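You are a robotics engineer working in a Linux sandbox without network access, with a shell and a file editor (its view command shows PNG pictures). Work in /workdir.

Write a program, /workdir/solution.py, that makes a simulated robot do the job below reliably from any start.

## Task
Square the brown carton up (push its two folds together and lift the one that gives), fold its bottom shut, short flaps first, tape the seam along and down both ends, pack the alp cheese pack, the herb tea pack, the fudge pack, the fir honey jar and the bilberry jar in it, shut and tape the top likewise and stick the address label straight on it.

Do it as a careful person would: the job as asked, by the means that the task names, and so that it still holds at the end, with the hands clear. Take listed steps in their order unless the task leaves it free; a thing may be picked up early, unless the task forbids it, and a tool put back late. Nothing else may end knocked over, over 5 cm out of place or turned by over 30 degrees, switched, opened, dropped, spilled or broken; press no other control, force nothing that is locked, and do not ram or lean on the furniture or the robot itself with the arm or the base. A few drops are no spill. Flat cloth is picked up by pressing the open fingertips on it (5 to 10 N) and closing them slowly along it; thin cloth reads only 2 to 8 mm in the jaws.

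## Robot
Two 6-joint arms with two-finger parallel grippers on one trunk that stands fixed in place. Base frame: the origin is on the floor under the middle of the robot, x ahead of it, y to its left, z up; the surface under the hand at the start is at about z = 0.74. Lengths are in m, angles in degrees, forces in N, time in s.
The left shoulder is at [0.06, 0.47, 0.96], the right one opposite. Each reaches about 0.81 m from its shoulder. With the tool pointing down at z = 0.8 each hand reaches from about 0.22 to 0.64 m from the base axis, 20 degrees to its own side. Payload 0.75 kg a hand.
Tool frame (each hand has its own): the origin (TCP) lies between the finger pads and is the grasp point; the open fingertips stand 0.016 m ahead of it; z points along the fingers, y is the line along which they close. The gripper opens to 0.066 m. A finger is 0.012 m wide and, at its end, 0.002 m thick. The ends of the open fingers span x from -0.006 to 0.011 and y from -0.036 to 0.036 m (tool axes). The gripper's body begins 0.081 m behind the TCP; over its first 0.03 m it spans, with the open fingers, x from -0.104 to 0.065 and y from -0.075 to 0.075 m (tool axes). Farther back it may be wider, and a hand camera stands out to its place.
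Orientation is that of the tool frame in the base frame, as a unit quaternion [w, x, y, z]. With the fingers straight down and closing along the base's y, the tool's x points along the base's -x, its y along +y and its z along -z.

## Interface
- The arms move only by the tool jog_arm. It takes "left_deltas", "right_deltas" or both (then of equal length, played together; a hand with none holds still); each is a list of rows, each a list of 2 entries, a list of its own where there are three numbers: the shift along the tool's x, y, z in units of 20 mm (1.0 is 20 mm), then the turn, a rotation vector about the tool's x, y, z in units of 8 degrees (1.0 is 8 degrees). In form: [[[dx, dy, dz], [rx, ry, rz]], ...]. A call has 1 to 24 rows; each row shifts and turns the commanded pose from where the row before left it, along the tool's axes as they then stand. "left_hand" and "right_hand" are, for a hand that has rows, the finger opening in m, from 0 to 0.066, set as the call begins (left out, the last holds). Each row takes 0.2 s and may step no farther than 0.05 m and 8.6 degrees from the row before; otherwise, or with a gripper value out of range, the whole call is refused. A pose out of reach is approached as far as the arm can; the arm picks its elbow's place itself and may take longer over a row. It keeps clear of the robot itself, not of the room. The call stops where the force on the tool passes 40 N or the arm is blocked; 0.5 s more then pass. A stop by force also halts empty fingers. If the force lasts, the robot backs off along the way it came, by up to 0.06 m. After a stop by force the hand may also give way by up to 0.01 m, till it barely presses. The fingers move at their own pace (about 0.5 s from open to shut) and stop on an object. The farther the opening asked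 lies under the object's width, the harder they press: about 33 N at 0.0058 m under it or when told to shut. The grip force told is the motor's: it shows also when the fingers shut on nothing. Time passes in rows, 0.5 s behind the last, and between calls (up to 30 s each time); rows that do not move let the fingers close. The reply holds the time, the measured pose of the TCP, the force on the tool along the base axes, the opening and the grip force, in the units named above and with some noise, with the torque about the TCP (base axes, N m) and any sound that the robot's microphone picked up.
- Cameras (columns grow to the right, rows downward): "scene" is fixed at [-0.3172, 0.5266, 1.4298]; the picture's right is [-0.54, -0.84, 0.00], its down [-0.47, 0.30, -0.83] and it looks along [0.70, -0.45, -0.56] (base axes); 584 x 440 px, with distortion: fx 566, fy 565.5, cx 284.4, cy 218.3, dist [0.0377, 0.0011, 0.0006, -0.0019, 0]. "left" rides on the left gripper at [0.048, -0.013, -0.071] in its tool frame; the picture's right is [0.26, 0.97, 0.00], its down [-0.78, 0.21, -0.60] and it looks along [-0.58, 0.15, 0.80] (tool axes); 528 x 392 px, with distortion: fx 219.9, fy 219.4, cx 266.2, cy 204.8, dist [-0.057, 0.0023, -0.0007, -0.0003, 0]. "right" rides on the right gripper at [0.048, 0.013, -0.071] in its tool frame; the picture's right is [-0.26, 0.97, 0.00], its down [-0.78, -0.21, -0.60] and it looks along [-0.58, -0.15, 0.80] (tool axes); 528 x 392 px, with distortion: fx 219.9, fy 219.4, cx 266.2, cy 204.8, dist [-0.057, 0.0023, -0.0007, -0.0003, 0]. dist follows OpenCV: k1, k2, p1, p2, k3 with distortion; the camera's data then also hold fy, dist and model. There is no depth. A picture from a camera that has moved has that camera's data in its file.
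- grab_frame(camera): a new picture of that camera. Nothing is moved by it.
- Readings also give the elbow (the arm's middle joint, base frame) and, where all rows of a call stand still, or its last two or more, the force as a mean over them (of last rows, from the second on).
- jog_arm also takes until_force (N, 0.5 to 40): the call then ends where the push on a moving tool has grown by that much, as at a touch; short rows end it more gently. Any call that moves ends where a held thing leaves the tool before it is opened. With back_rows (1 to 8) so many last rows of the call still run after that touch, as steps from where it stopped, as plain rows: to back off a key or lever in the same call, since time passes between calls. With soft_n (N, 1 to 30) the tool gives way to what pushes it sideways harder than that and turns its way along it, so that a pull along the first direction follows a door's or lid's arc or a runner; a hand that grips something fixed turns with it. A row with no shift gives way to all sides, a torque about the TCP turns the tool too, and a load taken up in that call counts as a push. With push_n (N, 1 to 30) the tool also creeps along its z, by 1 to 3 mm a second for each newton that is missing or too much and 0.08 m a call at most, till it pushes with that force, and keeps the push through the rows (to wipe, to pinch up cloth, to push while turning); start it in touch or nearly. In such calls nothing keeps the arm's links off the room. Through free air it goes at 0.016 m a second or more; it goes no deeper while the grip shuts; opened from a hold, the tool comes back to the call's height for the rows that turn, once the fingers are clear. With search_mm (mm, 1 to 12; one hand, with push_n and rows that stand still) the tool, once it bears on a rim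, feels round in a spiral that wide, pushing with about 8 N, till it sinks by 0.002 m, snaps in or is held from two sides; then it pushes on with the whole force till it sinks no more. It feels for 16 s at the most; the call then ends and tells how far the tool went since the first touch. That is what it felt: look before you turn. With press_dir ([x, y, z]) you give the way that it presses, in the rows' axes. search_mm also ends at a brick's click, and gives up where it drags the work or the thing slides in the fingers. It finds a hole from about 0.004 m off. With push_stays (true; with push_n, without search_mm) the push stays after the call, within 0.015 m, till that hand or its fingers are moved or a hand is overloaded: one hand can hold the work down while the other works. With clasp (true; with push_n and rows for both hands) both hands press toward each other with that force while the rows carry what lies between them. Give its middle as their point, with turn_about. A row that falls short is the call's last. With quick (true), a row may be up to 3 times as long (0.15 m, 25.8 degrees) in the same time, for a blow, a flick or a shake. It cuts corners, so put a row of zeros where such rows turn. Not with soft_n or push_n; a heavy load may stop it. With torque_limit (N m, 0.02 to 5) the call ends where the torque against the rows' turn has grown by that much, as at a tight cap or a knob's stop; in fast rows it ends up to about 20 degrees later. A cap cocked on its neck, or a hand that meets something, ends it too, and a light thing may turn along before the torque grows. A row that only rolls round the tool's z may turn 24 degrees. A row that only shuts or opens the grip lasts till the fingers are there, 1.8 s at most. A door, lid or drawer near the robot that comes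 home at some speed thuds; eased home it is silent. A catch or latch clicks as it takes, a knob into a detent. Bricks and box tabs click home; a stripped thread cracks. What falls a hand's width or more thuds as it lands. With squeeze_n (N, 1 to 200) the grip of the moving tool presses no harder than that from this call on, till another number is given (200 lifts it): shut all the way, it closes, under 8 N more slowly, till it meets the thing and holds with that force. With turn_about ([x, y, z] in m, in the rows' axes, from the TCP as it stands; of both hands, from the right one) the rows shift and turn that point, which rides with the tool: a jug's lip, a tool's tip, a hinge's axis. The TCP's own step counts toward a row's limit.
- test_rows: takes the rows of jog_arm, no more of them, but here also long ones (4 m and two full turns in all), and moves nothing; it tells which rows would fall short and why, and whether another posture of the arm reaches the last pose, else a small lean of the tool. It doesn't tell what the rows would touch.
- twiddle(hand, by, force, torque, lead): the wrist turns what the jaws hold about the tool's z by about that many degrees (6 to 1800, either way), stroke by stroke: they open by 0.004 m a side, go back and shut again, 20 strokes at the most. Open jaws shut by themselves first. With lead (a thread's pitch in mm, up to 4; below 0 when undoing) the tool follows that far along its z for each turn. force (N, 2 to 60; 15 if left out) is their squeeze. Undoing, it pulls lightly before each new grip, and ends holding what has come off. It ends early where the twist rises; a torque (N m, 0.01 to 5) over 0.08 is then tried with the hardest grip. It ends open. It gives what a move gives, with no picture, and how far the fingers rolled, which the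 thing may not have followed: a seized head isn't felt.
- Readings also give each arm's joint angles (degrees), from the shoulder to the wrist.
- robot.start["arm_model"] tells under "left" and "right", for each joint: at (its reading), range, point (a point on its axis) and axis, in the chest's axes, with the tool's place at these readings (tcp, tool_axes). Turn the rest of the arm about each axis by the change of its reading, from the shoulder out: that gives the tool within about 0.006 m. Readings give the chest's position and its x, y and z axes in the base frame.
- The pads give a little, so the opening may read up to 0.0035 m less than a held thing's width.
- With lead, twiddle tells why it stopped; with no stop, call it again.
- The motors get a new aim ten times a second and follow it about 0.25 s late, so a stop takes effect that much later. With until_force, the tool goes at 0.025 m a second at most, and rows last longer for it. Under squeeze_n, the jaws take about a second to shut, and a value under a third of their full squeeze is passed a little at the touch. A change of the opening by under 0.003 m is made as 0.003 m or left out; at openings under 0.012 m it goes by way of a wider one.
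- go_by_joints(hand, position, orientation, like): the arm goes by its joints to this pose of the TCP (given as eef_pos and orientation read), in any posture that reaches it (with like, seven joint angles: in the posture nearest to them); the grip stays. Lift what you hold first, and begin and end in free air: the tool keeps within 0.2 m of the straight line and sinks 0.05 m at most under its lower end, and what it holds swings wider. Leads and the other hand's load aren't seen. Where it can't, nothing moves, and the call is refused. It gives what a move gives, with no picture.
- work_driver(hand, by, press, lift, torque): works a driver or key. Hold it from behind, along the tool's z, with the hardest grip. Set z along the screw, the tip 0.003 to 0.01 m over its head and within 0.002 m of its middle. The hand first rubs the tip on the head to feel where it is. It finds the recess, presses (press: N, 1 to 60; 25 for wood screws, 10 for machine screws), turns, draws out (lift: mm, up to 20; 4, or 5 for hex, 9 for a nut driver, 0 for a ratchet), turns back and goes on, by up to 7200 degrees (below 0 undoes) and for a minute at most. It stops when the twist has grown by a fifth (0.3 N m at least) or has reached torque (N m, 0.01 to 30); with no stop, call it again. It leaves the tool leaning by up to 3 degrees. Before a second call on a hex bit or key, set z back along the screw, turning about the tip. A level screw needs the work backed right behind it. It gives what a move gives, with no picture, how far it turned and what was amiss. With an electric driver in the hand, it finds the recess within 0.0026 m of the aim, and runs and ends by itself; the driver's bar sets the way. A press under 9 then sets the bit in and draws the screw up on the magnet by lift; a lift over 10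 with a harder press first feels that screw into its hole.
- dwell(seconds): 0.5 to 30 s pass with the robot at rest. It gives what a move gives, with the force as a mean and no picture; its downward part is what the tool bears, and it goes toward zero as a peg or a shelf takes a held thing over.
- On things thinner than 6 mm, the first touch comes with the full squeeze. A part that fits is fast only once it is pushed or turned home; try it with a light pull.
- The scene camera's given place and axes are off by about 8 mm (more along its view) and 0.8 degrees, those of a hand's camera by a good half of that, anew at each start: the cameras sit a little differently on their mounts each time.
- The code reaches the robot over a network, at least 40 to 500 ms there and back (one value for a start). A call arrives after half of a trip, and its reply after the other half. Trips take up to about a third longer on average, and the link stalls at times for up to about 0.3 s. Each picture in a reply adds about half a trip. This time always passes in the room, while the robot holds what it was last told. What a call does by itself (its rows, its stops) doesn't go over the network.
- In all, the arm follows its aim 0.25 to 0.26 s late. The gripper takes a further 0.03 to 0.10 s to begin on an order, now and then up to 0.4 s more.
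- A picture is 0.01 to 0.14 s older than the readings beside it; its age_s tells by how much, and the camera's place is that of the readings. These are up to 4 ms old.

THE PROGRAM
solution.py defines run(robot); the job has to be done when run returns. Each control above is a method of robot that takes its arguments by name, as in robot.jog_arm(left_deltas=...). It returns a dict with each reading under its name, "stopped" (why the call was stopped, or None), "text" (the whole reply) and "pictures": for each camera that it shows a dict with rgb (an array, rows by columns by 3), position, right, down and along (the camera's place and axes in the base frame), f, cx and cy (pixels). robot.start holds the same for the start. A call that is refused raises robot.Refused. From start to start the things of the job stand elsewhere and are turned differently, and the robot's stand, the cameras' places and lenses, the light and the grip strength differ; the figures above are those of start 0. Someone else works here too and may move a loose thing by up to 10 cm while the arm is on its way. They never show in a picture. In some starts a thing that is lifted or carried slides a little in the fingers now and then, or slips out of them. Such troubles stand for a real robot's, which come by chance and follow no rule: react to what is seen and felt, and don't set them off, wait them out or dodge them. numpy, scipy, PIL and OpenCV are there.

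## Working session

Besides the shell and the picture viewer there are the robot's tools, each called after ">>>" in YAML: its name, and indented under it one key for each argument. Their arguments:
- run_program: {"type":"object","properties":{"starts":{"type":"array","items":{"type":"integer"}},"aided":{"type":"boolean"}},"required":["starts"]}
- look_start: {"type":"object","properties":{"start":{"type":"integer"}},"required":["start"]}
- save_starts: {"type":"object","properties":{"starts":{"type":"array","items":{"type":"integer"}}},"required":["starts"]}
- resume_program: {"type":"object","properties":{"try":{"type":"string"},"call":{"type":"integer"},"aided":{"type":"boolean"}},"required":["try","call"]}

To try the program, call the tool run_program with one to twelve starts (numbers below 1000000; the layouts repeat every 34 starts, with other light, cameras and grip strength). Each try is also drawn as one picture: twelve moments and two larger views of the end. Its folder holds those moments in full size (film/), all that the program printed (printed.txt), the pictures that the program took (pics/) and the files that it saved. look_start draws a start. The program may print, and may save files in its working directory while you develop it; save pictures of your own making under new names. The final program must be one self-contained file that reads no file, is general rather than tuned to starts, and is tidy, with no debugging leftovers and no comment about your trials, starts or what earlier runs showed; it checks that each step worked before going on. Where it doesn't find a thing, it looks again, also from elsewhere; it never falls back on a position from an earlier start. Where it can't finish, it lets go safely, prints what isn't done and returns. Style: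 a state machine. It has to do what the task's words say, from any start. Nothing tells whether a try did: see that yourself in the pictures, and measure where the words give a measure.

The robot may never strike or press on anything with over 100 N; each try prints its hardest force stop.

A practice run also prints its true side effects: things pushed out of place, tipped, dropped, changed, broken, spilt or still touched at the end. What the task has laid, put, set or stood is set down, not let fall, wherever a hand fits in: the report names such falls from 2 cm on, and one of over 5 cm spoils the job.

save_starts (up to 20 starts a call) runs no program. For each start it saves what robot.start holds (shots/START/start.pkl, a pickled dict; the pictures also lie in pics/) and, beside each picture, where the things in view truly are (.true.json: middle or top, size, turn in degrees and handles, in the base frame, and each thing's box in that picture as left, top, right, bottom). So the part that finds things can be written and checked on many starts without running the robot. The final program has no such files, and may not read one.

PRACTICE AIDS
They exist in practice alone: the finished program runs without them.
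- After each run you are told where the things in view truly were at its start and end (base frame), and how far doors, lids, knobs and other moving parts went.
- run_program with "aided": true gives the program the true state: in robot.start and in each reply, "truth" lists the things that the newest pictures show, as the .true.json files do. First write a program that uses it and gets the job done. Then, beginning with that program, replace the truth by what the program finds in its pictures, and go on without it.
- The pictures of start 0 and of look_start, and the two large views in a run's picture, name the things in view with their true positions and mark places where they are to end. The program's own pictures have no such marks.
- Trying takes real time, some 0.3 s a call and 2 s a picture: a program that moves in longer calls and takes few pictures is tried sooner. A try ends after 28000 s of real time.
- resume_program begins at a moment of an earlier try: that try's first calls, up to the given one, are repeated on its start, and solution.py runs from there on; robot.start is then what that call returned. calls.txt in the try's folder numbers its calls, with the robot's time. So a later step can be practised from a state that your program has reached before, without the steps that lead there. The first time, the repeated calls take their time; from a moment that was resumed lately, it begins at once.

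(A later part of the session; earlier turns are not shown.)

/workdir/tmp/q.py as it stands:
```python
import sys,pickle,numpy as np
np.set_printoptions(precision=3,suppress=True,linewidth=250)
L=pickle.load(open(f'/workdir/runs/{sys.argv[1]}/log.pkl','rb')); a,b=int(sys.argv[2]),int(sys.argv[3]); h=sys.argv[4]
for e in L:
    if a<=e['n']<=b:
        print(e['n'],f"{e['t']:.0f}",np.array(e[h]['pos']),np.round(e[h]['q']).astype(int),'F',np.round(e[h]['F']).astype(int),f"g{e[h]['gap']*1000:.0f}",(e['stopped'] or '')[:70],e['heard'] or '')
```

View /workdir/tmp/m.png

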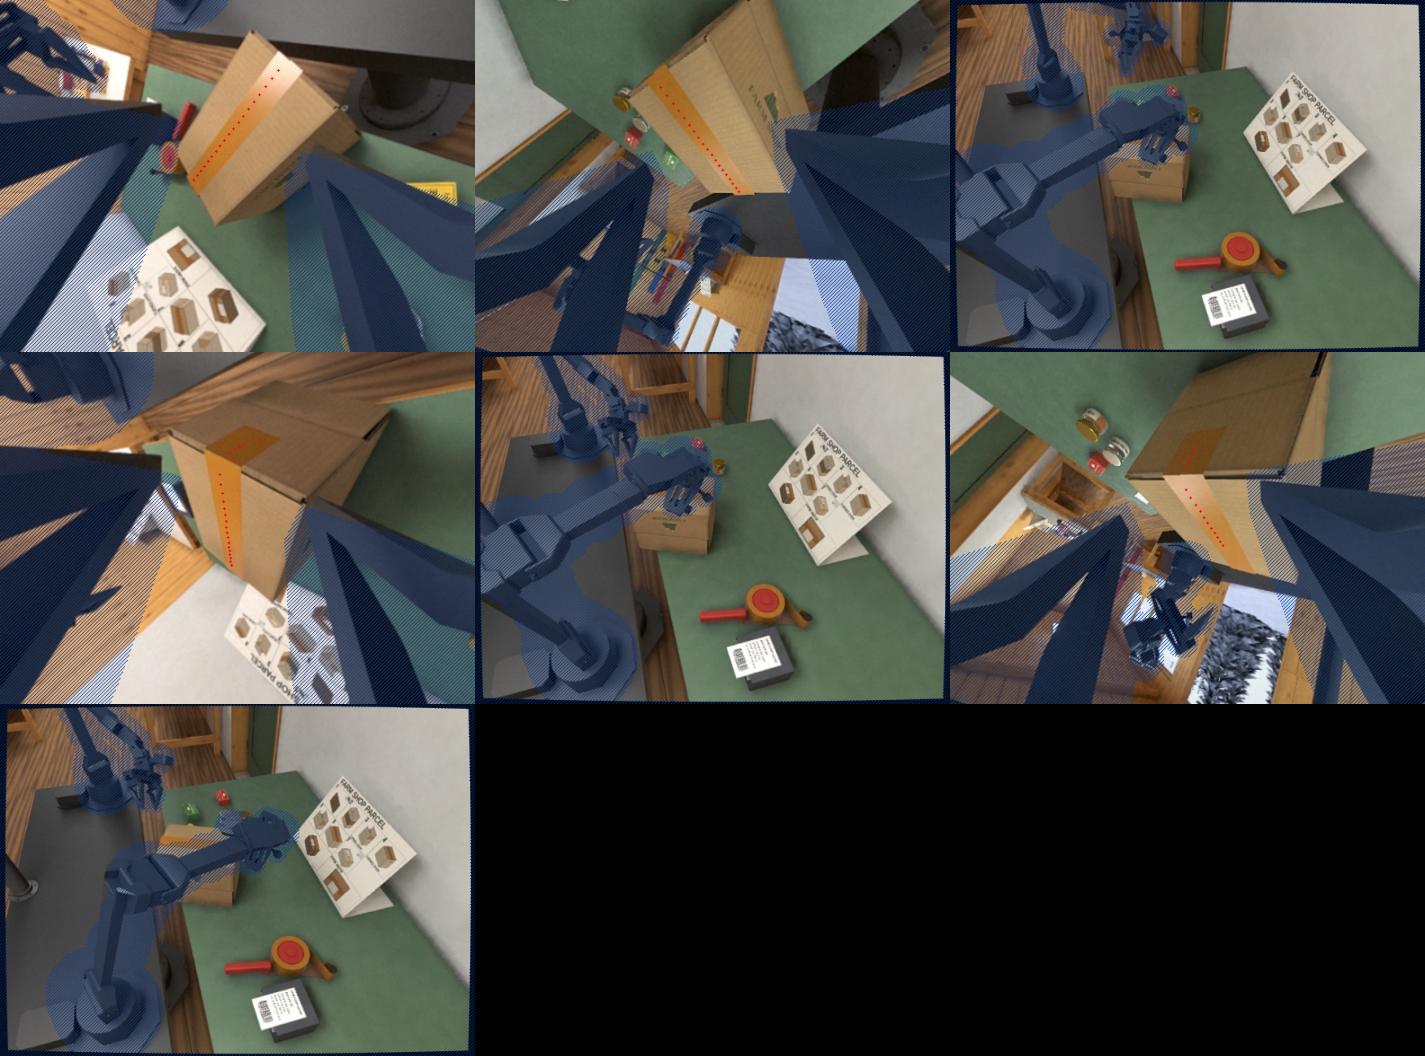

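```bash
cd /workdir; awk '/^\[4(6[89]|[7-9][0-9]) |^\[5[0-2][0-9] /' runs/102_start173/printed.txt | cut -c1-150; python3 tmp/q.py 102_start173 496 524 right | cut -c1-120
```

```text
[468 810s] box [0.356 -0.052 0.882] az 158 sh 87 [90 88 90 86] sup 0.86 | true [0.356 -0.054 0.881] az 157 up -1.00 bB90 bW92 fB90 lB90 rB90 rW88
[468 810s] gun [52.773 0.007 -0.003 0 -0.002 -0 -0.728 -0.034 0.322] 0.95 469 true [-177 -5 -6] own [-178 -3 -13] box [356 -54 881] 156 90 F [2 3 -5] 
[475 823s] [-0.148 -0.058 -3 ] true [-145 -6 -55] own [-145 -2 -64] box [355 -54 881] 156 90 F [-6 -7 -1] [-0 -0 11]
[479 828s] [-0.136 -0.042 -3 ] rip true [-137 -0 -37] own [-123 4 -39] box [353 -55 883] 156 90 F [-9 -3 -5] [5 0 15]
[481 831s] [-0.136 -0.008 0 ] rip true [-137 -5 -5] own [-120 1 -7] box [352 -55 883] 156 90 F [-4 4 -9] [5 -0 15]
[483 832s] [-0.136 -0.002 0 ] rip true [-130 -8 12] own [-114 -3 9] box [353 -55 883] 156 90 F [2 8 -7] [1 2 13]
[485 833s] [-0.136 0 0 ] true [-104 -9 16] own [-100 -5 11] box [354 -54 882] 156 90 F [5 6 -9] [1 1 12]
[487 836s] [-0.075 0.012 6 ] rip true [-80 -0 16] own [-78 0 9] box [355 -55 881] 156 90 F [-4 -7 8] [1 0 13]
[489 838s] [-0.04 0.012 8 ] rip true [-44 -0 16] own [-44 1 9] box [355 -55 881] 156 90 F [-3 -5 6] [1 -0 12]
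[496 854s] [0.02 0.012 20 ] rip, rip, rip true [17 1 17] own [16 1 9] box [355 -55 881] 157 90 F [-1 -6 5] [1 -0 7]
[498 859s] [0.07 0.012 34 ] rip, rip true [65 -1 16] own [65 -2 7] box [355 -55 881] 157 90 F [-3 4 1] [1 -1 7]
[500 864s] [0.115 0.012 54 ] rip, rip, rip true [115 -3 13] own [113 -7 3] box [355 -54 881] 156 90 F [-4 4 0] [1 -1 8]
[502 865s] [0.12 0.012 58 ] true [120 -6 14] own [119 -9 3] box [355 -54 881] 156 90 F [-5 6 0] [1 -0 8]
[504 866s] [0.124 0.012 58 ] true [122 -5 14] own [121 -8 3] box [355 -55 881] 157 90 F [-5 5 -0] [1 0 8]
[506 868s] [0.128 0.012 58 ] true [132 -4 12] own [127 -8 2] box [355 -55 881] 157 90 F [-4 5 1] [-0 -0 7]
[508 869s] [0.132 0.012 58 ] true [141 -2 -3] own [138 -6 -11] box [355 -55 881] 157 90 F [-4 5 -5] [2 -0 8]
[510 872s] [0.136 -0.012 63 ] rip true [136 -16 6] own [120 -11 5] box [366 -57 881] 161 90 F [-2 5 -4] [0 -0 6]
[512 874s] [0.136 -0.025 63 ] true [130 -17 9] own [114 -15 6] box [365 -58 881] 161 90 F [4 -1 3] [-2 0 7]
[514 876s] [0.136 -0.04 63 ] true [130 -17 9] own [116 -18 0] box [365 -58 881] 161 90 F [9 -1 6] [-2 1 6]
[516 877s] [0.136 -0.054 63 ] true [129 -19 10] own [118 -19 -8] box [365 -58 881] 161 90 F [10 -1 9] [-1 1 5]
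[518 879s] [0.148 -0.054 63 ] true [154 -17 -42] own [136 -14 -45] box [366 -58 881] 161 90 F [-4 5 -4] [0 -1 8]
[520 883s] [0.176 -0.01 40 ] true [185 -10 -7] own [168 -5 -12] box [366 -58 881] 161 90 F [2 -1 -6] [-0 -1 8]
[522 887s] [0.126 0.08 20 ] true [144 -10 80] own [128 -8 73] box [366 -58 881] 161 90 F [0 1 -8] [-1 -1 8]
[523 889s] return_gun
497 859 [0.215 0.012 1.13 ] [ 88  10   0  78 -46  68  13] F [ 1 -5  1] g22  rip, rip
499 864 [0.118 0.054 1.087] [104  24   0  74 -67  81  24] F [ 2 -6  0] g22  rip, rip, rip
501 865 [0.105 0.06  1.076] [106  28   0  72 -70  83  24] F [ 2 -7  0] g22  
503 866 [0.102 0.061 1.076] [106  28   0  72 -70  84  24] F [ 2 -6  0] g22  
505 868 [0.097 0.062 1.075] [106  28   0  71 -70  84  24] F [ 2 -6  1] g22  
507 869 [0.09  0.064 1.067] [107  29   0  70 -68  84  26] F [ 2 -6 -5] g22  
509 872 [0.087 0.073 1.049] [108  34   0  69 -74  87  20] F [ 0 -6 -4] g22  rip
511 874 [0.091 0.076 1.044] [107  35   0  69 -76  87  19] F [-4  2  3] g22  
513 876 [0.088 0.078 1.036] [108  36   0  70 -77  86  20] F [-8  4  6] g22  
515 877 [0.084 0.077 1.026] [108  36   0  72 -77  85  22] F [-10   4   9] g22  
517 879 [0.075 0.08  1.005] [109  39   0  70 -74  86  27] F [ 3 -6 -4] g22  
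519 883 [0.097 0.061 1.098] [104  23   0  68 -56  80  21] F [-2  2 -6] g22  
521 887 [0.2   0.021 1.211] [ 85  14   0  53 -29  81   2] F [ 0 -1 -8] g22  
523 889 [0.2   0.02  1.212] [ 85  14   0  53 -29  81   2] F [-1 -1 -6] g22  
524 894 [ 0.42  -0.339  1.065] [ 21   5   0  83  -2  93 -44] F [ 6  2 -1] g22  snap
```

```bash
cd /workdir; cat > tmp/near.py <<'E'
import glob,re,sys,numpy as np
rows=[]
for f in sorted(sum((glob.glob(f'/workdir/runs/{p}_*/printed.txt') for p in sys.argv[1:]),[])):
    cur=None
    for l in open(f):
        m=re.match(r'\[(\d+) \d+s\] \[(\S+) (\S+) (\S+) ?\].*true \[(\S+) (\S+) (\S+)\] own \[(\S+) (\S+) (\S+)\] box \[(\S+) (\S+) (\S+)\] (\S+)',l)
        if not m: continue
        g=m.groups(); v=[float(x) for x in g[1:]]
        if v[0]==0.115: cur={'run':f.split('/')[-2],'top':v[11]<840,'s':[]}; rows.append(cur)
        if cur is not None and v[0]>0.1 and v[2]>50: cur['s'].append(v)
for top in False,True:
    print('top' if top else 'bottom')
    for r in rows:
        if r['top']!=top: continue
        s=np.array(r['s']); k=max(i for i in range(len(s)) if s[i,1]>0.011)
        print(r['run'][:3],r['run'][9:].ljust(3),f"lvl {s[0,5]:.0f}/{s[0,8]:<3.0f} n{k} pass {s[k,3]:.0f},{s[k,5]:3.0f}/{s[k,8]:<3.0f} |",' '.join(f"{v[3]:.0f},{v[5]:3.0f}/{v[8]:<3.0f}" for v in s[k+1:]),f"| moved {np.linalg.norm(s[-1,9:11]-s[0,9:11]):.0f} {s[-1,12]-s[0,12]:.0f}")
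E
python3 tmp/near.py 096 098 101 102
```

```text
bottom
096 125 lvl 14/3   n5 pass 142, -7/-11 | 140,-12/-4  139,-19/-13 140,-36/-28 140,-51/-42 151,-53/-46 | moved 4 1
096 126 lvl 14/-3  n5 pass 148,-14/-18 | 140,-17/-11 139,-27/-22 140,-41/-36 140,-57/-50 152,-60/-52 | moved 4 2
096 127 lvl 15/3   n5 pass 142, -5/-12 | 139, -9/-2  139,-21/-12 139,-37/-28 139,-50/-41 154,-57/-47 | moved 5 2
096 128 lvl 13/-1  n6 pass 145,-12/-17 | 138,-18/-13 139,-30/-23 140,-43/-36 140,-58/-49 151,-62/-54 | moved 6 1
096 129 lvl 14/0   n4 pass 141, -4/-8  | 140,  1/-1  140,-11/-11 140,-28/-28 140,-41/-42 157,-45/-46 | moved 14 3
096 130 lvl 14/3   n5 pass 142, -6/-10 | 140,-11/-2  140,-24/-13 139,-36/-26 139,-51/-41 155,-55/-45 | moved 7 3
096 131 lvl 13/-1  n5 pass 147,-13/-17 | 139,-15/-11 139,-25/-21 139,-40/-36 140,-59/-53 150,-59/-54 | moved 3 2
096 132 lvl 13/-1  n5 pass 146,-13/-15 | 139,-17/-5  138,-27/-16 140,-43/-32 139,-55/-44 151,-60/-48 | moved 2 0
096 133 lvl 13/3   n5 pass 142, -5/-13 | 140, -8/-5  139,-17/-15 139,-31/-29 140,-47/-43 153,-50/-47 | moved 9 4
096 134 lvl 15/-4  n5 pass 148,-16/-18 | 138,-18/-14 139,-30/-25 139,-45/-40 140,-62/-55 151,-64/-56 | moved 2 1
098 135 lvl 15/4   n5 pass 142, -5/-10 | 139, -5/-1  141,-17/-10 141,-32/-26 141,-48/-41 154,-51/-46 | moved 12 3
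098 136 lvl 13/2   n5 pass 144,-12/-16 | 139,-12/-4  139,-24/-15 139,-39/-28 139,-53/-43 151,-56/-47 | moved 3 1
098 137 lvl 14/-1  n5 pass 144, -8/-13 | 139,-15/-3  139,-26/-13 139,-40/-28 138,-54/-42 151,-58/-46 | moved 3 0
098 139 lvl 13/2   n4 pass 143, -7/-13 | 140, -8/-6  140,-19/-15 139,-33/-30 139,-48/-45 152,-52/-49 | moved 5 2
098 140 lvl 15/2   n4 pass 142, -6/-10 | 139,-10/-2  138,-19/-13 138,-33/-26 139,-49/-41 153,-53/-46 | moved 4 2
098 141 lvl 14/1   n5 pass 141, -5/-12 | 139,-12/-4  139,-21/-13 140,-38/-30 139,-52/-43 151,-55/-46 | moved 6 2
098 142 lvl 15/-4  n6 pass 145,-11/-15 | 139,-20/-9  139,-28/-18 139,-42/-32 139,-56/-46 150,-57/-49 | moved 5 2
098 144 lvl 14/-2  n4 pass 143, -8/-13 | 140,-17/-5  139,-27/-15 140,-41/-29 139,-55/-42 153,-58/-47 | moved 3 1
098 155 lvl 13/1   n5 pass 143, -8/-14 | 139, -5/-3  139,-15/-13 140,-31/-28 139,-43/-41 152,-50/-47 | moved 11 4
098 158 lvl 14/3   n5 pass 140, -1/-10 | 139,-10/-3  139,-23/-16 139,-36/-28 139,-51/-42 151,-55/-47 | moved 4 1
098 163 lvl 13/-3  n5 pass 145,-10/-11 | 140,-20/-7  139,-27/-15 139,-42/-30 138,-54/-43 152,-60/-48 | moved 2 1
101 171 lvl 15/1   n5 pass 145,-10/-13 | 139,-12/-5  139,-23/-14 139,-35/-28 141,-51/-42 153,-55/-47 | moved 10 2
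101 173 lvl 13/0   n4 pass 145,-10/-16 | 139,-12/-10 140,-20/-17 140,-35/-33 140,-51/-47 152,-52/-50 | moved 5 1
102 173 lvl 14/-0  n5 pass 143, -7/-15 | 140,-11/-7  141,-23/-19 140,-36/-32 139,-51/-46 155,-56/-50 | moved 9 2
102 173 lvl 13/3   n4 pass 141, -3/-11 | 136,  6/5   130,  9/6   130,  9/0   129, 10/-8  154,-42/-45 | moved 12 5
102 173 lvl 14/2   n4 pass 143, -6/-9  | 139, -7/-6  140,-17/-15 140,-31/-30 139,-45/-43 154,-50/-48 | moved 10 4
top
096 125 lvl 14/-1  n6 pass 147,-16/-20 | 140,-19/-8  139,-27/-16 138,-42/-33 139,-57/-46 147,-60/-49 | moved 1 0
096 126 lvl 15/-2  n5 pass 148,-16/-20 | 140,-17/-7  140,-27/-17 139,-45/-34 140,-60/-47 153,-63/-51 | moved 0 -1
096 127 lvl 14/-0  n5 pass 144,-10/-16 | 138,-16/-7  139,-26/-16 139,-42/-32 140,-58/-47 150,-60/-50 | moved 1 0
096 128 lvl 13/-0  n6 pass 146,-11/-18 | 139,-15/-7  138,-25/-17 139,-41/-31 139,-56/-46 148,-60/-50 | moved 0 0
096 129 lvl 15/-4  n6 pass 146,-12/-20 | 138,-13/-7  139,-23/-17 139,-36/-30 139,-53/-47 149,-56/-50 | moved 1 0
096 130 lvl 13/-3  n6 pass 145,-13/-18 | 139,-17/-8  140,-27/-17 140,-40/-29 140,-56/-46 147,-58/-49 | moved 1 0
096 131 lvl 13/-2  n6 pass 148,-15/-18 | 140,-23/-12 141,-30/-18 140,-49/-38 140,-61/-51 151,-64/-53 | moved 1 0
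096 132 lvl 13/-3  n6 pass 148,-16/-18 | 140,-21/-8  139,-28/-17 141,-44/-32 140,-59/-46 149,-61/-49 | moved 0 0
096 133 lvl 13/-2  n6 pass 144,-12/-19 | 141,-17/-9  139,-26/-17 139,-38/-31 139,-53/-46 148,-57/-51 | moved 3 0
096 134 lvl 14/-3  n6 pass 147,-16/-20 | 139,-15/-5  139,-28/-17 138,-40/-30 139,-55/-44 150,-60/-49 | moved 0 0
098 135 lvl 14/-4  n6 pass 149,-20/-20 | 139,-21/-10 140,-33/-21 139,-47/-36 140,-63/-52 148,-64/-53 | moved 0 1
098 136 lvl 15/2   n5 pass 146,-14/-12 | 139,-15/-3  140,-25/-12 139,-38/-25 139,-55/-43 150,-58/-46 | moved 3 0
098 137 lvl 14/-4  n6 pass 147,-14/-18 | 139,-20/-8  140,-29/-17 140,-43/-30 140,-59/-46 149,-61/-50 | moved 0 1
098 139 lvl 14/-1  n6 pass 146,-15/-19 | 140,-20/-9  139,-29/-19 139,-42/-32 139,-55/-45 151,-62/-52 | moved 1 0
098 140 lvl 14/3   n4 pass 140, -4/-8  | 139, -8/1   139,-18/-9  139,-30/-22 140,-48/-39 148,-48/-40 | moved 1 0
098 140 lvl 15/1   n4 pass 139,  1/-7  | 138, -1/4   139,-12/-7  139,-25/-19 139,-40/-35 149,-46/-41 | moved 1 0
098 140 lvl 13/-6  n6 pass 144,-11/-23 | 139,-13/-9  139,-22/-17 139,-38/-32 139,-53/-48 148,-57/-52 | moved 1 0
098 141 lvl 13/-5  n6 pass 147,-16/-23 | 140,-18/-8  140,-27/-18 140,-42/-33 140,-56/-46 146,-58/-50 | moved 1 0
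098 142 lvl 15/-5  n7 pass 149,-15/-19 | 139,-21/-10 139,-30/-20 138,-43/-35 138,-59/-50 148,-62/-52 | moved 0 0
098 144 lvl 12/-5  n5 pass 149,-16/-17 | 138,-18/-7  139,-27/-15 140,-45/-32 140,-60/-46 150,-61/-48 | moved 1 0
098 155 lvl 13/-0  n6 pass 148,-14/-18 | 140,-16/-5  140,-27/-15 140,-40/-29 140,-55/-45 150,-59/-48 | moved 0 0
098 158 lvl 14/-0  n6 pass 143,-10/-17 | 140,-14/-7  139,-26/-18 140,-39/-31 139,-55/-46 147,-58/-50 | moved 0 0
098 163 lvl 14/-7  n6 pass 148,-14/-20 | 140,-19/-9  139,-28/-17 140,-42/-30 139,-57/-46 153,-61/-51 | moved 0 0
101 171 lvl 13/-0  n5 pass 145,-12/-19 | 139,-11/-5  138,-23/-16 138,-38/-30 140,-51/-42 150,-56/-48 | moved 0 0
101 173 lvl 13/-2  n6 pass 145,-13/-19 | 139,-15/-9  140,-27/-18 140,-45/-35 139,-56/-47 149,-60/-52 | moved 1 0
```

```bash
cd /workdir && ls && wc -l src/*.py && cat exp/x.py && grep -n "def " src/p6_shut.py
```

```text
exp
pics
runs
shots
sol_ctx20a.py
sol_ctx21a.py
solution.py
src
src_ctx14
src_ctx15
src_ctx16
src_ctx17
src_ctx18
src_ctx19
src_ctx21a
src_ctx22a
src_ctx24a
start0
tmp
tools
   112 src/dev.py
   123 src/p0_base.py
   382 src/p1_arm.py
   341 src/p2_eye.py
   282 src/p3_things.py
   296 src/p4_cell.py
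   511 src/p5_setup.py
   355 src/p6_shut.py
   367 src/p7_pack.py
   144 src/p8_label.py
   106 src/p9_job.py
   241 src/xlib.py
  3260 total
def fix(job):
    orig=Shut.check_tape
    def check(s):
        r=orig(s)
        if s.attempt<3: raise Trouble("forced", then="place_for_taping")
        return r
    Shut.check_tape=check
18:def fingertip_on(point, normal, axes):
23:def long_stages(first, last):
27:def push_side(stages):
32:def flap_dislike(along, out, aside, roll):
36:def wedge(across, aside, roll):
42:def gun_turns():
47:def stripe_contrast(view, frame, points, normal):
63:    def ways_to_push(self, arm, flap, stages):
65:        def way(*option):
72:    def push_flaps(self, pushes, force, hold, chosen=None):
79:        def away(arm, stage):
100:    def finger_way(self, arm, flap, stages, along, out, aside, roll):
106:        def axes(angle):
115:    def push_short_flaps(self, deepest):
122:    def fold_short_flaps(self):
131:    def tuck(self):
136:        def way(*option):
153:    def push_long_flaps(self):
161:    def fold_long_flaps(self):
178:    def hold_gun(self, held):
184:    def lose_gun(self):
191:    def gun_arc(self):
197:    def fetch_gun(self):
210:    def return_gun(self):
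225:    def check_tape(self):
240:    def roller(self, along, up, tilt):
245:    def sight_gun(self):
252:        def held(values):
264:    def sweep(self, stages):
269:    def press_down(self, hands, gap, force, other):
277:    def lift_left(self):
281:    def roll(self, stages, force, step=0.006, rest=1):
294:    def round_edge(self, stages, force, passed):
298:    def tape(self):
317:    def tear_off(self):
324:    def lay_tape(self):
348:    def cut_tape(self):
```

```bash
cd /workdir && cat src/p6_shut.py
```

```text
# ---------------------------------------------------------------- shutting and taping

FLAP_OPTIONS = list(itertools.product((0, -0.025, 0.025), (-0.1, 0.1, 0.35, 0.65), (-0.25, 0, 0.25, 0.5, 0.8), range(0, 360, 45)))
SHORT_DOWN = 85             # from this angle on a short flap lets the long ones pass over it
SHORT_LOW = 62              # from this one on it can be held down for them
LONG_OVER = 35              # from this angle on a long flap keeps the short ones down
LONG_DOWN = 45              # from this angle on the open hand comes down on both long flaps
SPRUNG = 52                 # where the long flaps spring back to
TOP_SWERVE = 0.008          # how far the roller is thrown aside as the push turns from the end to the top
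SHUT = vec(89, SPRUNG, 89, SPRUNG), np.full(4, 90.0)        # the flaps before and after they are taped
TAPE_COURSE = {"far end": (np.linspace(vec(-END, 0, TOP - 0.016), vec(-END, 0, TOP - 0.036), 4), -X),
               "seam": (np.linspace(vec(-0.108, 0, TOP), vec(0.108, 0, TOP), 19), Z),
               "near end": (np.linspace(vec(END, 0, TOP - 0.016), vec(END, 0, TOP - 0.036), 4), X)}


def fingertip_on(point, normal, axes):
    """The pose in which the shut fingertips just touch a board whose middle plane passes through a point."""
    return at_tip(point + (BOARD / 2 + np.abs(normal @ axes[:, :2]) @ (0.006, 0.002)) * normal, axes)


def long_stages(first, last):
    return [(angle, np.interp(angle, (-40, 0), (0.075, 0.055))) for angle in np.linspace(first - 4, last, 10)]


def push_side(stages):
    """1 where a flap is pushed from outside, -1 where it is pushed from inside."""
    return 1 if stages[-1][0] >= stages[0][0] else -1


def flap_dislike(along, out, aside, roll):
    return 4 * abs(along) + 0.5 * np.hypot(out, aside) + 0.3 * (roll % 90 > 0)


def wedge(across, aside, roll):
    """The open hand in the carton's frame, one fingertip on the far short flap, the other finger's back on the near one."""
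    axes = axes_from(-Z - 0.58 * X + aside * Y, X - 0.58 * Z)
    return at_tip(vec(-0.051, across, HINGES[0] - 0.005) + OPEN / 2 * axes[:, 1], axes @ spin(Z, roll))


def gun_turns():
    """The poses in which the tape gun is turned before it is tilted. Tipped past upright, it would swing in the jaws."""
    return [pose((0.42, -0.33, 1.06), gun_grip((0, 0, yaw))[:3, :3]) for yaw in (-60, -118)]


def stripe_contrast(view, frame, points, normal):
    """How much the hue differs from that on either side, at points on a face of the carton. NaN where they don't show."""
    across = vec(-0.042, -0.011, 0.011, 0.042) + vec(-0.008, 0, 0.008)[:, None]
    spots = carry(frame, points[:, None, None] + across[..., None] * Y)
    pixels, tones = view.pixels(within(view.frame(), spots)), view.tones()
    hues = np.stack([view.sample(tones[..., k], pixels) for k in (0, 1)], -1)
    facing = unit(view.frame()[:3, 3] - spots[:, 1, 1]) @ frame[:3, :3] @ normal > 0.3
    contrast = np.linalg.norm(hues[:, :, 1:3] - hues[:, :, ::3].mean(2, keepdims=True), axis=-1).min(2).max(1)
    return np.where(facing & (view.sample(view.open, pixels) > 0.9).all((1, 2)), contrast, np.nan)


class Shut(SetUp):
    """The steps that fold the flaps at the carton's upper end and tape them down."""

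    swerve = 0.0            # how far beside the seam the roller is aimed, so that it runs on it

    def ways_to_push(self, arm, flap, stages):
        """The ranked ways for a hand to push a flap through stages: its angles, each with the radius that is pushed."""
        def way(*option):
            start, *hands = self.finger_way(arm, flap, stages, *option)
            return [shifted(start, 0.04 * Z), *hands, shifted(hands[4], 0.05 * Z)]

        others = [block for k, block in enumerate(self.carton.panel_blocks[:8]) if k % 4 != flap]
        return self.ranked(arm, way, FLAP_OPTIONS, self.blocks(carton=False) + others, flap_dislike, gap=0)

    def push_flaps(self, pushes, force, hold, chosen=None):
        """Pushes two facing flaps at once, so that the pushes cancel, and holds them while their creases set.

        pushes holds the flap and its stages for each hand.
        """
        body = self.body

        def away(arm, stage):
            flap, stages = pushes[arm]
            return push_side(stages) * self.carton.normal(flap, stages[stage][0])

        chosen = chosen or self.choose_pair(*(self.ways_to_push(arm, *pushes[arm]) for arm in self.arms), (0, 0),
                                            lambda left, right: 25 * abs(left[0] - right[0]))
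        ways = {arm: self.finger_way(arm, *pushes[arm], *option) for arm, option in chosen.items()}
        self.approach({arm: way.pop(0) for arm, way in ways.items()}, dict.fromkeys(ways, 0), dict.fromkeys(ways, 0.04 * Z),
                      self.confirm_carton)
        try:
            body.move({arm: way[:-2] for arm, way in ways.items()}, step=0.01, rest=0)
            body.move({arm: way[-2:] for arm, way in ways.items()}, step=0.01, rest=hold,
                      push={arm: -force * away(arm, -1) for arm in ways})
        except Trouble:
            reached = min(np.linalg.norm((way - arm.where)[:, :3, 3], axis=1).argmin() for arm, way in ways.items())
            body.move({arm: way[reached::-1] for arm, way in ways.items()}, step=0.008, push=dict.fromkeys(ways, 0 * Z))
            raise
        say('held', true_box(), [((a.where - a.target)[:3, 3] * 1000).round() for a in self.arms])
        body.move({arm: way[-2:3:-1] for arm, way in ways.items()}, step=0.015, rest=0, push=dict.fromkeys(ways, 0 * Z))
        body.move({arm: shifted(arm.target, 0.05 * Z + 0.01 * away(arm, 4)) for arm in ways})

    def finger_way(self, arm, flap, stages, along, out, aside, roll):
        """The shut hand clear of a flap's edge, then behind the flap at each stage. It leans outward and toward its shoulder."""
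        carton, side = self.carton, push_side(stages)
        outward, crease = carton.outward(flap), carton.outward(flap + 1)
        crease = crease * np.sign(crease @ (arm.shoulder - carton.frame[:3, 3]))

        def axes(angle):
            lean = out * np.interp(angle, (90, 140), (1, 0.6)) * outward + aside * np.interp(angle, (20, 95), (1, flap % 2)) * crease
            return axes_from(-Z - lean, carton.outward(roll / 90))

        hands = [fingertip_on(carton.on_flap(flap, angle, radius, along), side * carton.normal(flap, angle), axes(angle))
                 for angle, radius in stages]
        first = stages[0][0]
        return [shifted(hands[0], 0.015 * side * carton.normal(flap, first) + 0.022 * max(-side * sin(first), 0) * outward), *hands]

    def push_short_flaps(self, deepest):
        stages = [(angle, np.interp(angle, (-20, 10, 90, 115), (0.075, 0.06, 0.06, 0.042)))
                  for angle in np.linspace(min(self.carton.upper[::2]) - 6, deepest, 10)]
        self.push_flaps({self.left: (0, stages), self.right: (2, stages)}, 2, 22)
        self.carton.upper[::2], self.carton.shear = 0.56 * deepest, 90
        self.measure_flaps(0, 2)

    def fold_short_flaps(self):
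        """Folds them in far past level, since they spring back by two fifths. The goods limit that at the top."""
        self.measure_flaps(0, 2)
        for deepest, enough in ((137, SHORT_LOW), (141, SHORT_LOW)) if self.upright else ((155, 90), (158, 100), (158, SHORT_DOWN)):
            if min(self.carton.upper[::2]) < enough:
                self.push_short_flaps(deepest)
        if min(self.carton.upper[::2]) < SHORT_LOW:
            raise Trouble("the short flaps don't stay down")

    def tuck(self):
        """Holds both short flaps down with the open left hand while the right one brings a long flap over them."""
        body, left, right = self.body, self.left, self.right
        frame, stages = self.carton.frame, long_stages(self.carton.upper[1], 84)

        def way(*option):
            return [shifted(frame @ wedge(*option), up * Z) for up in [0.07] + [0] * (len(stages) + 1)]

        blocks = self.blocks(carton=False) + [replace(self.carton, upper=self.carton.upper - 15).panel_blocks[k] for k in (0, 3, 7)]
        blocks += [replace(self.carton, upper=np.full(4, angle)).panel_blocks[5] for angle in (30, 50, 70)]
        wedges = self.ranked(left, way, itertools.product((-0.033, -0.024), (-0.1, 0.05, 0.2, 0.35), ROLLS), blocks, gap=OPEN)
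        chosen = self.choose_pair(wedges, self.ways_to_push(right, 1, stages), (OPEN, 0))
        self.approach({left: way(*chosen[left])[1]}, {left: OPEN}, {left: 0.07 * Z}, self.confirm_carton, 0.008)
        body.stay(left, rows=2, push={left: -3 * Z})
        self.carton.upper[::2] = 95
        self.push_flaps({right: (1, stages)}, 2, 10, {right: chosen[right]})
        body.move({left: shifted(left.target, 0.08 * Z)}, step=0.012, push={left: 0 * Z})
        self.carton.upper[:3] = 87, 48, 87
        self.measure_flaps(1, 3)
        if self.carton.upper[1] < LONG_OVER:
            raise Trouble("the long flap does not stay over the short ones", then="fold_short_flaps")

    def push_long_flaps(self):
        """Folds both at once. Where one is ahead, the empty carton would give way, so that hand only backs its wall."""
        least, flaps = min(self.carton.upper[1::2]), {self.left: 3, self.right: 1}
        folded = [flap for flap in (1, 3) if self.upright or self.carton.upper[flap] < least + 12]
        self.push_flaps({arm: (flap, long_stages(least, 91) if flap in folded else [(0, -0.012)] * 10)
                         for arm, flap in flaps.items()}, 7 if len(folded) == 2 else 2, 12)
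        self.carton.upper[folded] = SPRUNG

    def fold_long_flaps(self):
        self.measure_flaps(1, 3)
        if max(self.carton.upper[1::2]) < LONG_OVER:
            if self.upright:
                self.tuck()
            elif self.attempt:
                self.push_short_flaps(158)
        for _ in range(3):
            if min(self.carton.upper[1::2]) < LONG_DOWN:
                self.push_long_flaps()
                self.measure_flaps(1, 3)
            if max(self.carton.upper[1::2]) < LONG_OVER:
                break
        if min(self.carton.upper[1::2]) < LONG_DOWN:
            raise Trouble("the long flaps don't stay down")
        self.carton.upper[::2] = 89

    def hold_gun(self, held):
        """Notes how the tape gun sits in the right hand, or that it has left it."""
        self.held = held
        self.right.hold(*() if held is None else (held, GUN_BALLS, GUN_WEIGHT, 96))
        self.right.push_point = FINGERTIP * Z if held is None else carry(held, ROLLER)

    def lose_gun(self):
        """Notes that the tape gun has slipped out of the hand, to be sought below it."""
        frame = self.right.where @ self.held
        self.gun.place, self.gun.slipped = vec(*frame[:2, 3], azimuth(frame[:3, 0])), True
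        self.loose.append(self.gun)
        self.hold_gun(None)

    def gun_arc(self):
        """The hand's way up from the lying tape gun, round its nose while that still rests on the table."""
        arc = [shifted(gun_grip(self.gun.place), ahead * heading(self.gun.place[2]) + up * Z)
               for ahead, up in ((0, 0), (0.003, 0.03), (0.02, 0.09), (0.05, 0.15), (0.05, 0.25))]
        return arc[:2] + [self.right.leaned_in(hand, min(hand[2, 3] - TABLE, 0.18)) for hand in arc[2:]]

    def fetch_gun(self):
        """Lifts the tape gun in a light grip, so that it swings nose down, and then grips it hard."""
        if self.held is None:
            self.find_gun()
            if not self.in_reach(self.gun):
                self.shift_gun(self.gun_place())
            self.take_gun(180)
            self.loose.remove(self.gun)
            self.hold_gun(gun_in_hand())
            self.body.move({self.right: self.gun_arc()[1:-1]}, step=0.015, rest=0, squeeze_n=14)
        self.body.move({self.right: self.gun_arc()[-1]}, step=0.015, rest=5)
        self.body.move({self.right: gun_turns()}, step=0.02, rest=0, squeeze_n=200)

    def return_gun(self):
        if self.held is None:
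            return
        if self.upright:
            foot = footprints([self.carton.frame])
            homes = [(cost + crowding(foot, gun_room(gun))[0], gun.place) for gun, cost in self.homes() if self.in_reach(gun)]
            self.gun.place = min(homes + [(1.5, self.gun.place)], key=lambda home: home[0])[1]
        right, arc = self.right, self.gun_arc()
        self.travel({right: gun_turns()[-1]})
        self.body.move({right: [gun_turns()[0], arc[-1]]}, step=0.02, rest=0)
        self.body.move({right: arc[-2::-1]}, step=0.01, rest=3)
        self.hold_gun(None)
        self.loose.append(self.gun)
        self.leave_gun()

    def check_tape(self):
        """Looks at the seam and at both ends. Tape that is missing or broken is laid afresh."""
        views = self.inspect(0.02, (1, 6, 1, 6), SHUT)
        frame = self.carton.frame
        for arm, flap in (self.left, 0), (self.right, 2):
            outward = self.carton.outward(flap)
            views += self.look(frame[:3, 3] + END * outward + 0.035 * Z, 0.21,
                               {arm: azimuth(outward) - vec(48, 35, 20, 0)}, elevations=(28, 38))[:1]
        for name, (points, normal) in TAPE_COURSE.items():
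            contrast = np.fmax.reduce([stripe_contrast(view, frame, points, normal) for view in views])
            say(name, (contrast * 100).round())
            if np.mean(contrast < 0.06) > 0.1:
                raise Trouble(f"there is not enough tape on the {name}", then="place_for_taping")
        return "peel_label" if self.upright else None

    def roller(self, along, up, tilt):
        """The right hand's pose for a stage of the roller."""
        aside = self.swerve - wrist_flex(tilt)
        return self.carton.frame @ shifted(roller_at(along, up, tilt), aside * Y) @ np.linalg.inv(self.held)

    def sight_gun(self):
        """Sees the tape gun and the carton together, so that the roller comes down right on the seam."""
        point, seam = carry(self.carton.frame, (-0.14, 0, 0.08)), azimuth(self.carton.frame[:3, 0])
        views = self.look(point, 0.3, {self.left: seam - vec(90, 75, 60)}, elevations=(40, 50, 60))
        views += self.look(point, 0.3, {self.left: seam - vec(20, 0, -15)}, elevations=(40, 50, 60))[:1]
        self.find_carton(views, 0.006, 3, 1, (1, 4, 1, 4), SHUT if self.attempt else ())

        def held(values):
            return nudge(values[3:]) @ gun_in_hand(values[0], (values[1], 0, values[2]))

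        fits = [fit(views, lambda values: placed(self.right.where @ held(values), GUN), "anything",
                    np.r_[GUN_DROOP + more, np.zeros(8)], (6, 0.012, 0.006, 0.002, 0.002, 0.002, 1, 1, 1), 0.03,
                    hiders=self.hiders(self.gun), creases=True) for more in (0, -9, 9, 18)]
        result = max(fits, key=lambda found: found.support)
        say('gun', result.values, round(result.support, 2), result.marks, true_gun(self))
        if result.support < 0.5:
            raise Trouble("the tape gun does not show in the hand", then="return_gun" if self.attempt else None)
        self.hold_gun(held(result.values))

    def sweep(self, stages):
        """The balls that the right arm fills as the roller goes through some stages."""
        centres, radii = self.right.balls(self.right.joints([self.roller(*stage) for stage in stages])[0])
        return centres.reshape(1, -1, 3), np.tile(radii, len(stages))

    def press_down(self, hands, gap, force, other):
        """The left hand comes down on the carton's top in the easiest of some poses, given in the carton's frame."""
        left, frame = self.left, self.carton.frame
        goal = frame @ self.choose(left, lambda hand: [shifted(frame @ hand, 0.06 * Z), frame @ hand], zip(hands),
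                                   self.blocks(carton=False), gap=gap, other=other)[0]
        self.approach({left: shifted(goal, 0.008 * Z)}, {left: gap}, {left: 0.06 * Z}, step=0.01)
        self.body.move({left: shifted(goal, 0.003 * Z)}, rows=4, rest=2, push={left: -force * Z})

    def lift_left(self):
        left = self.left
        self.body.move({left: shifted(left.where, 0.02 * Z) @ pose(-0.04 * Z)}, step=0.01, push={left: 0 * Z})

    def roll(self, stages, force, step=0.006, rest=1):
        """Leads the roller through stages (along, up, tilt), pushing along and up with the two forces given.

        Tells how far along and up it has got.
        """
        right, axes = self.right, self.carton.frame[:3, :3]
        self.body.move({right: [self.roller(*stage) for stage in stages]}, step=step, turn=3, rest=rest,
                       push={right: axes @ (force[0], 0, force[1])})
        along, aside, up = within(self.carton.frame, carry(right.where, right.push_point))
        self.swerve = np.clip(self.swerve - 0.5 * (aside + wrist_flex(stages[-1][2])), -0.015, 0.015)
        say(np.round(stages[-1], 3), self.body.reply.get('heard') or '', self.snap('scene') and true_gun(self))
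        return along, up - TOP

    def round_edge(self, stages, force, passed):
        """Moves the pressed roller on by small steps till it rolls round an edge. Tells whether that was felt."""
        return any(passed(*self.roll([stage], force, rest=0)) for stage in stages)

    def tape(self):
        """Holds the long flaps down and draws the tape up the far end, along the seam and down the near end."""
        if self.held is None:
            return "fetch_gun"
        self.swerve = 0.0
        self.travel({self.right: self.roller(-WALL - 0.04, -0.02, 0)})
        self.sight_gun()
        if self.taping_costs([self.carton.frame])[0] > 1.2:
            raise Trouble("the carton has got out of the tape gun's reach", then="return_gun")
        self.press_down([at_tip(vec(0.08, 0, TOP), axes_from(-Z - lean * X, Y) @ spin(Z, roll))
                         for lean in (0.55, 0.4) for roll in ROLLS], OPEN, 8, self.sweep([(-0.045, ROLLER_RADIUS, 8)]))
        try:
            self.lay_tape()
        except Trouble:
            self.tear_off()
            raise
        self.cut_tape()
        self.lift_left()

    def tear_off(self):
        """Takes the tape gun up and away while the left hand still holds the carton, which cuts the tape."""
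        right = self.right
        outward = unit((carry(right.where, right.push_point) - self.carton.frame[:3, 3]) * (1, 1, 0))
        self.body.move({right: [right.drawn_in(shifted(right.where, 0.015 * outward + up * Z)) for up in (0.015, 0.07, 0.13)]},
                       step=0.012, push={right: 0 * Z})

    def lay_tape(self):
        body, right, wall, top = self.body, self.right, WALL, ROLLER_RADIUS
        self.roll([(-wall - 0.012, -LEG - 0.004, -3)], (0, 0), 0.012)
        body.trim(right, tolerance=0.003)
        self.roll([(-wall, -LEG + 0.012, -3)], (6, 0), 0.003, 2)
        pressed, _ = self.roll([(-wall, -0.008, 0)], (6, 0))
        if not self.round_edge([(-wall + 1.5 * max(up - 0.008, 0), up, 0) for up in np.arange(-0.002, 0.03, 0.0025)], (6, 0),
                               lambda along, _: along > pressed + 0.01):
            raise Trouble("the roller does not get round the carton's edge")
        self.carton.upper[:] = 90
        self.swerve -= TOP_SWERVE
        self.roll([(-0.075, top, 6)], (0, -8), 0.012)
        self.roll([(-0.04, top, 8)], (0, -8))
        self.lift_left()
        self.press_down([at_tip(vec(0, -0.066, TOP), leaning(lean, toward) @ spin(Z, roll))
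                         for lean, toward in ((42, -65), (48, -75)) for roll in ROLLS], 0, 5,
                        self.sweep([(-0.04, top, 8), (0.02, top, 20), (0.07, top, 32)]))
        for along, tilt in (0.02, 20), (0.07, 34):
            self.roll([(along, top, tilt)], (0, -8))
        _, level = self.roll([(0.115, top, 54)], (0, -8))
        self.round_edge([(along, top, 58) for along in np.arange(0.12, 0.156, 0.004)], (0, -7.5), lambda _, up: up < level - 0.008)
        for up in -0.012, -0.025, -0.04, -LEG:
            self.roll([(wall, up, 63)], (-4.5, 0), 0.005)

    def cut_tape(self):
        """Swings the tape gun up from the near end, or else just lifts it."""
        try:
            self.roll([(WALL + 0.012, -LEG, 63)], (0, 0), 0.004, 0)
            self.roll([(WALL + 0.03, -0.04, 52), (WALL + 0.04, -0.01, 40)], (0, 0), 0.008)
            self.roll([(WALL + 0.035, 0.02, 32), (WALL + 0.02, 0.05, 25), (WALL - 0.01, 0.08, 20)], (0, 0), 0.012)
        except Trouble:
            self.tear_off()
```

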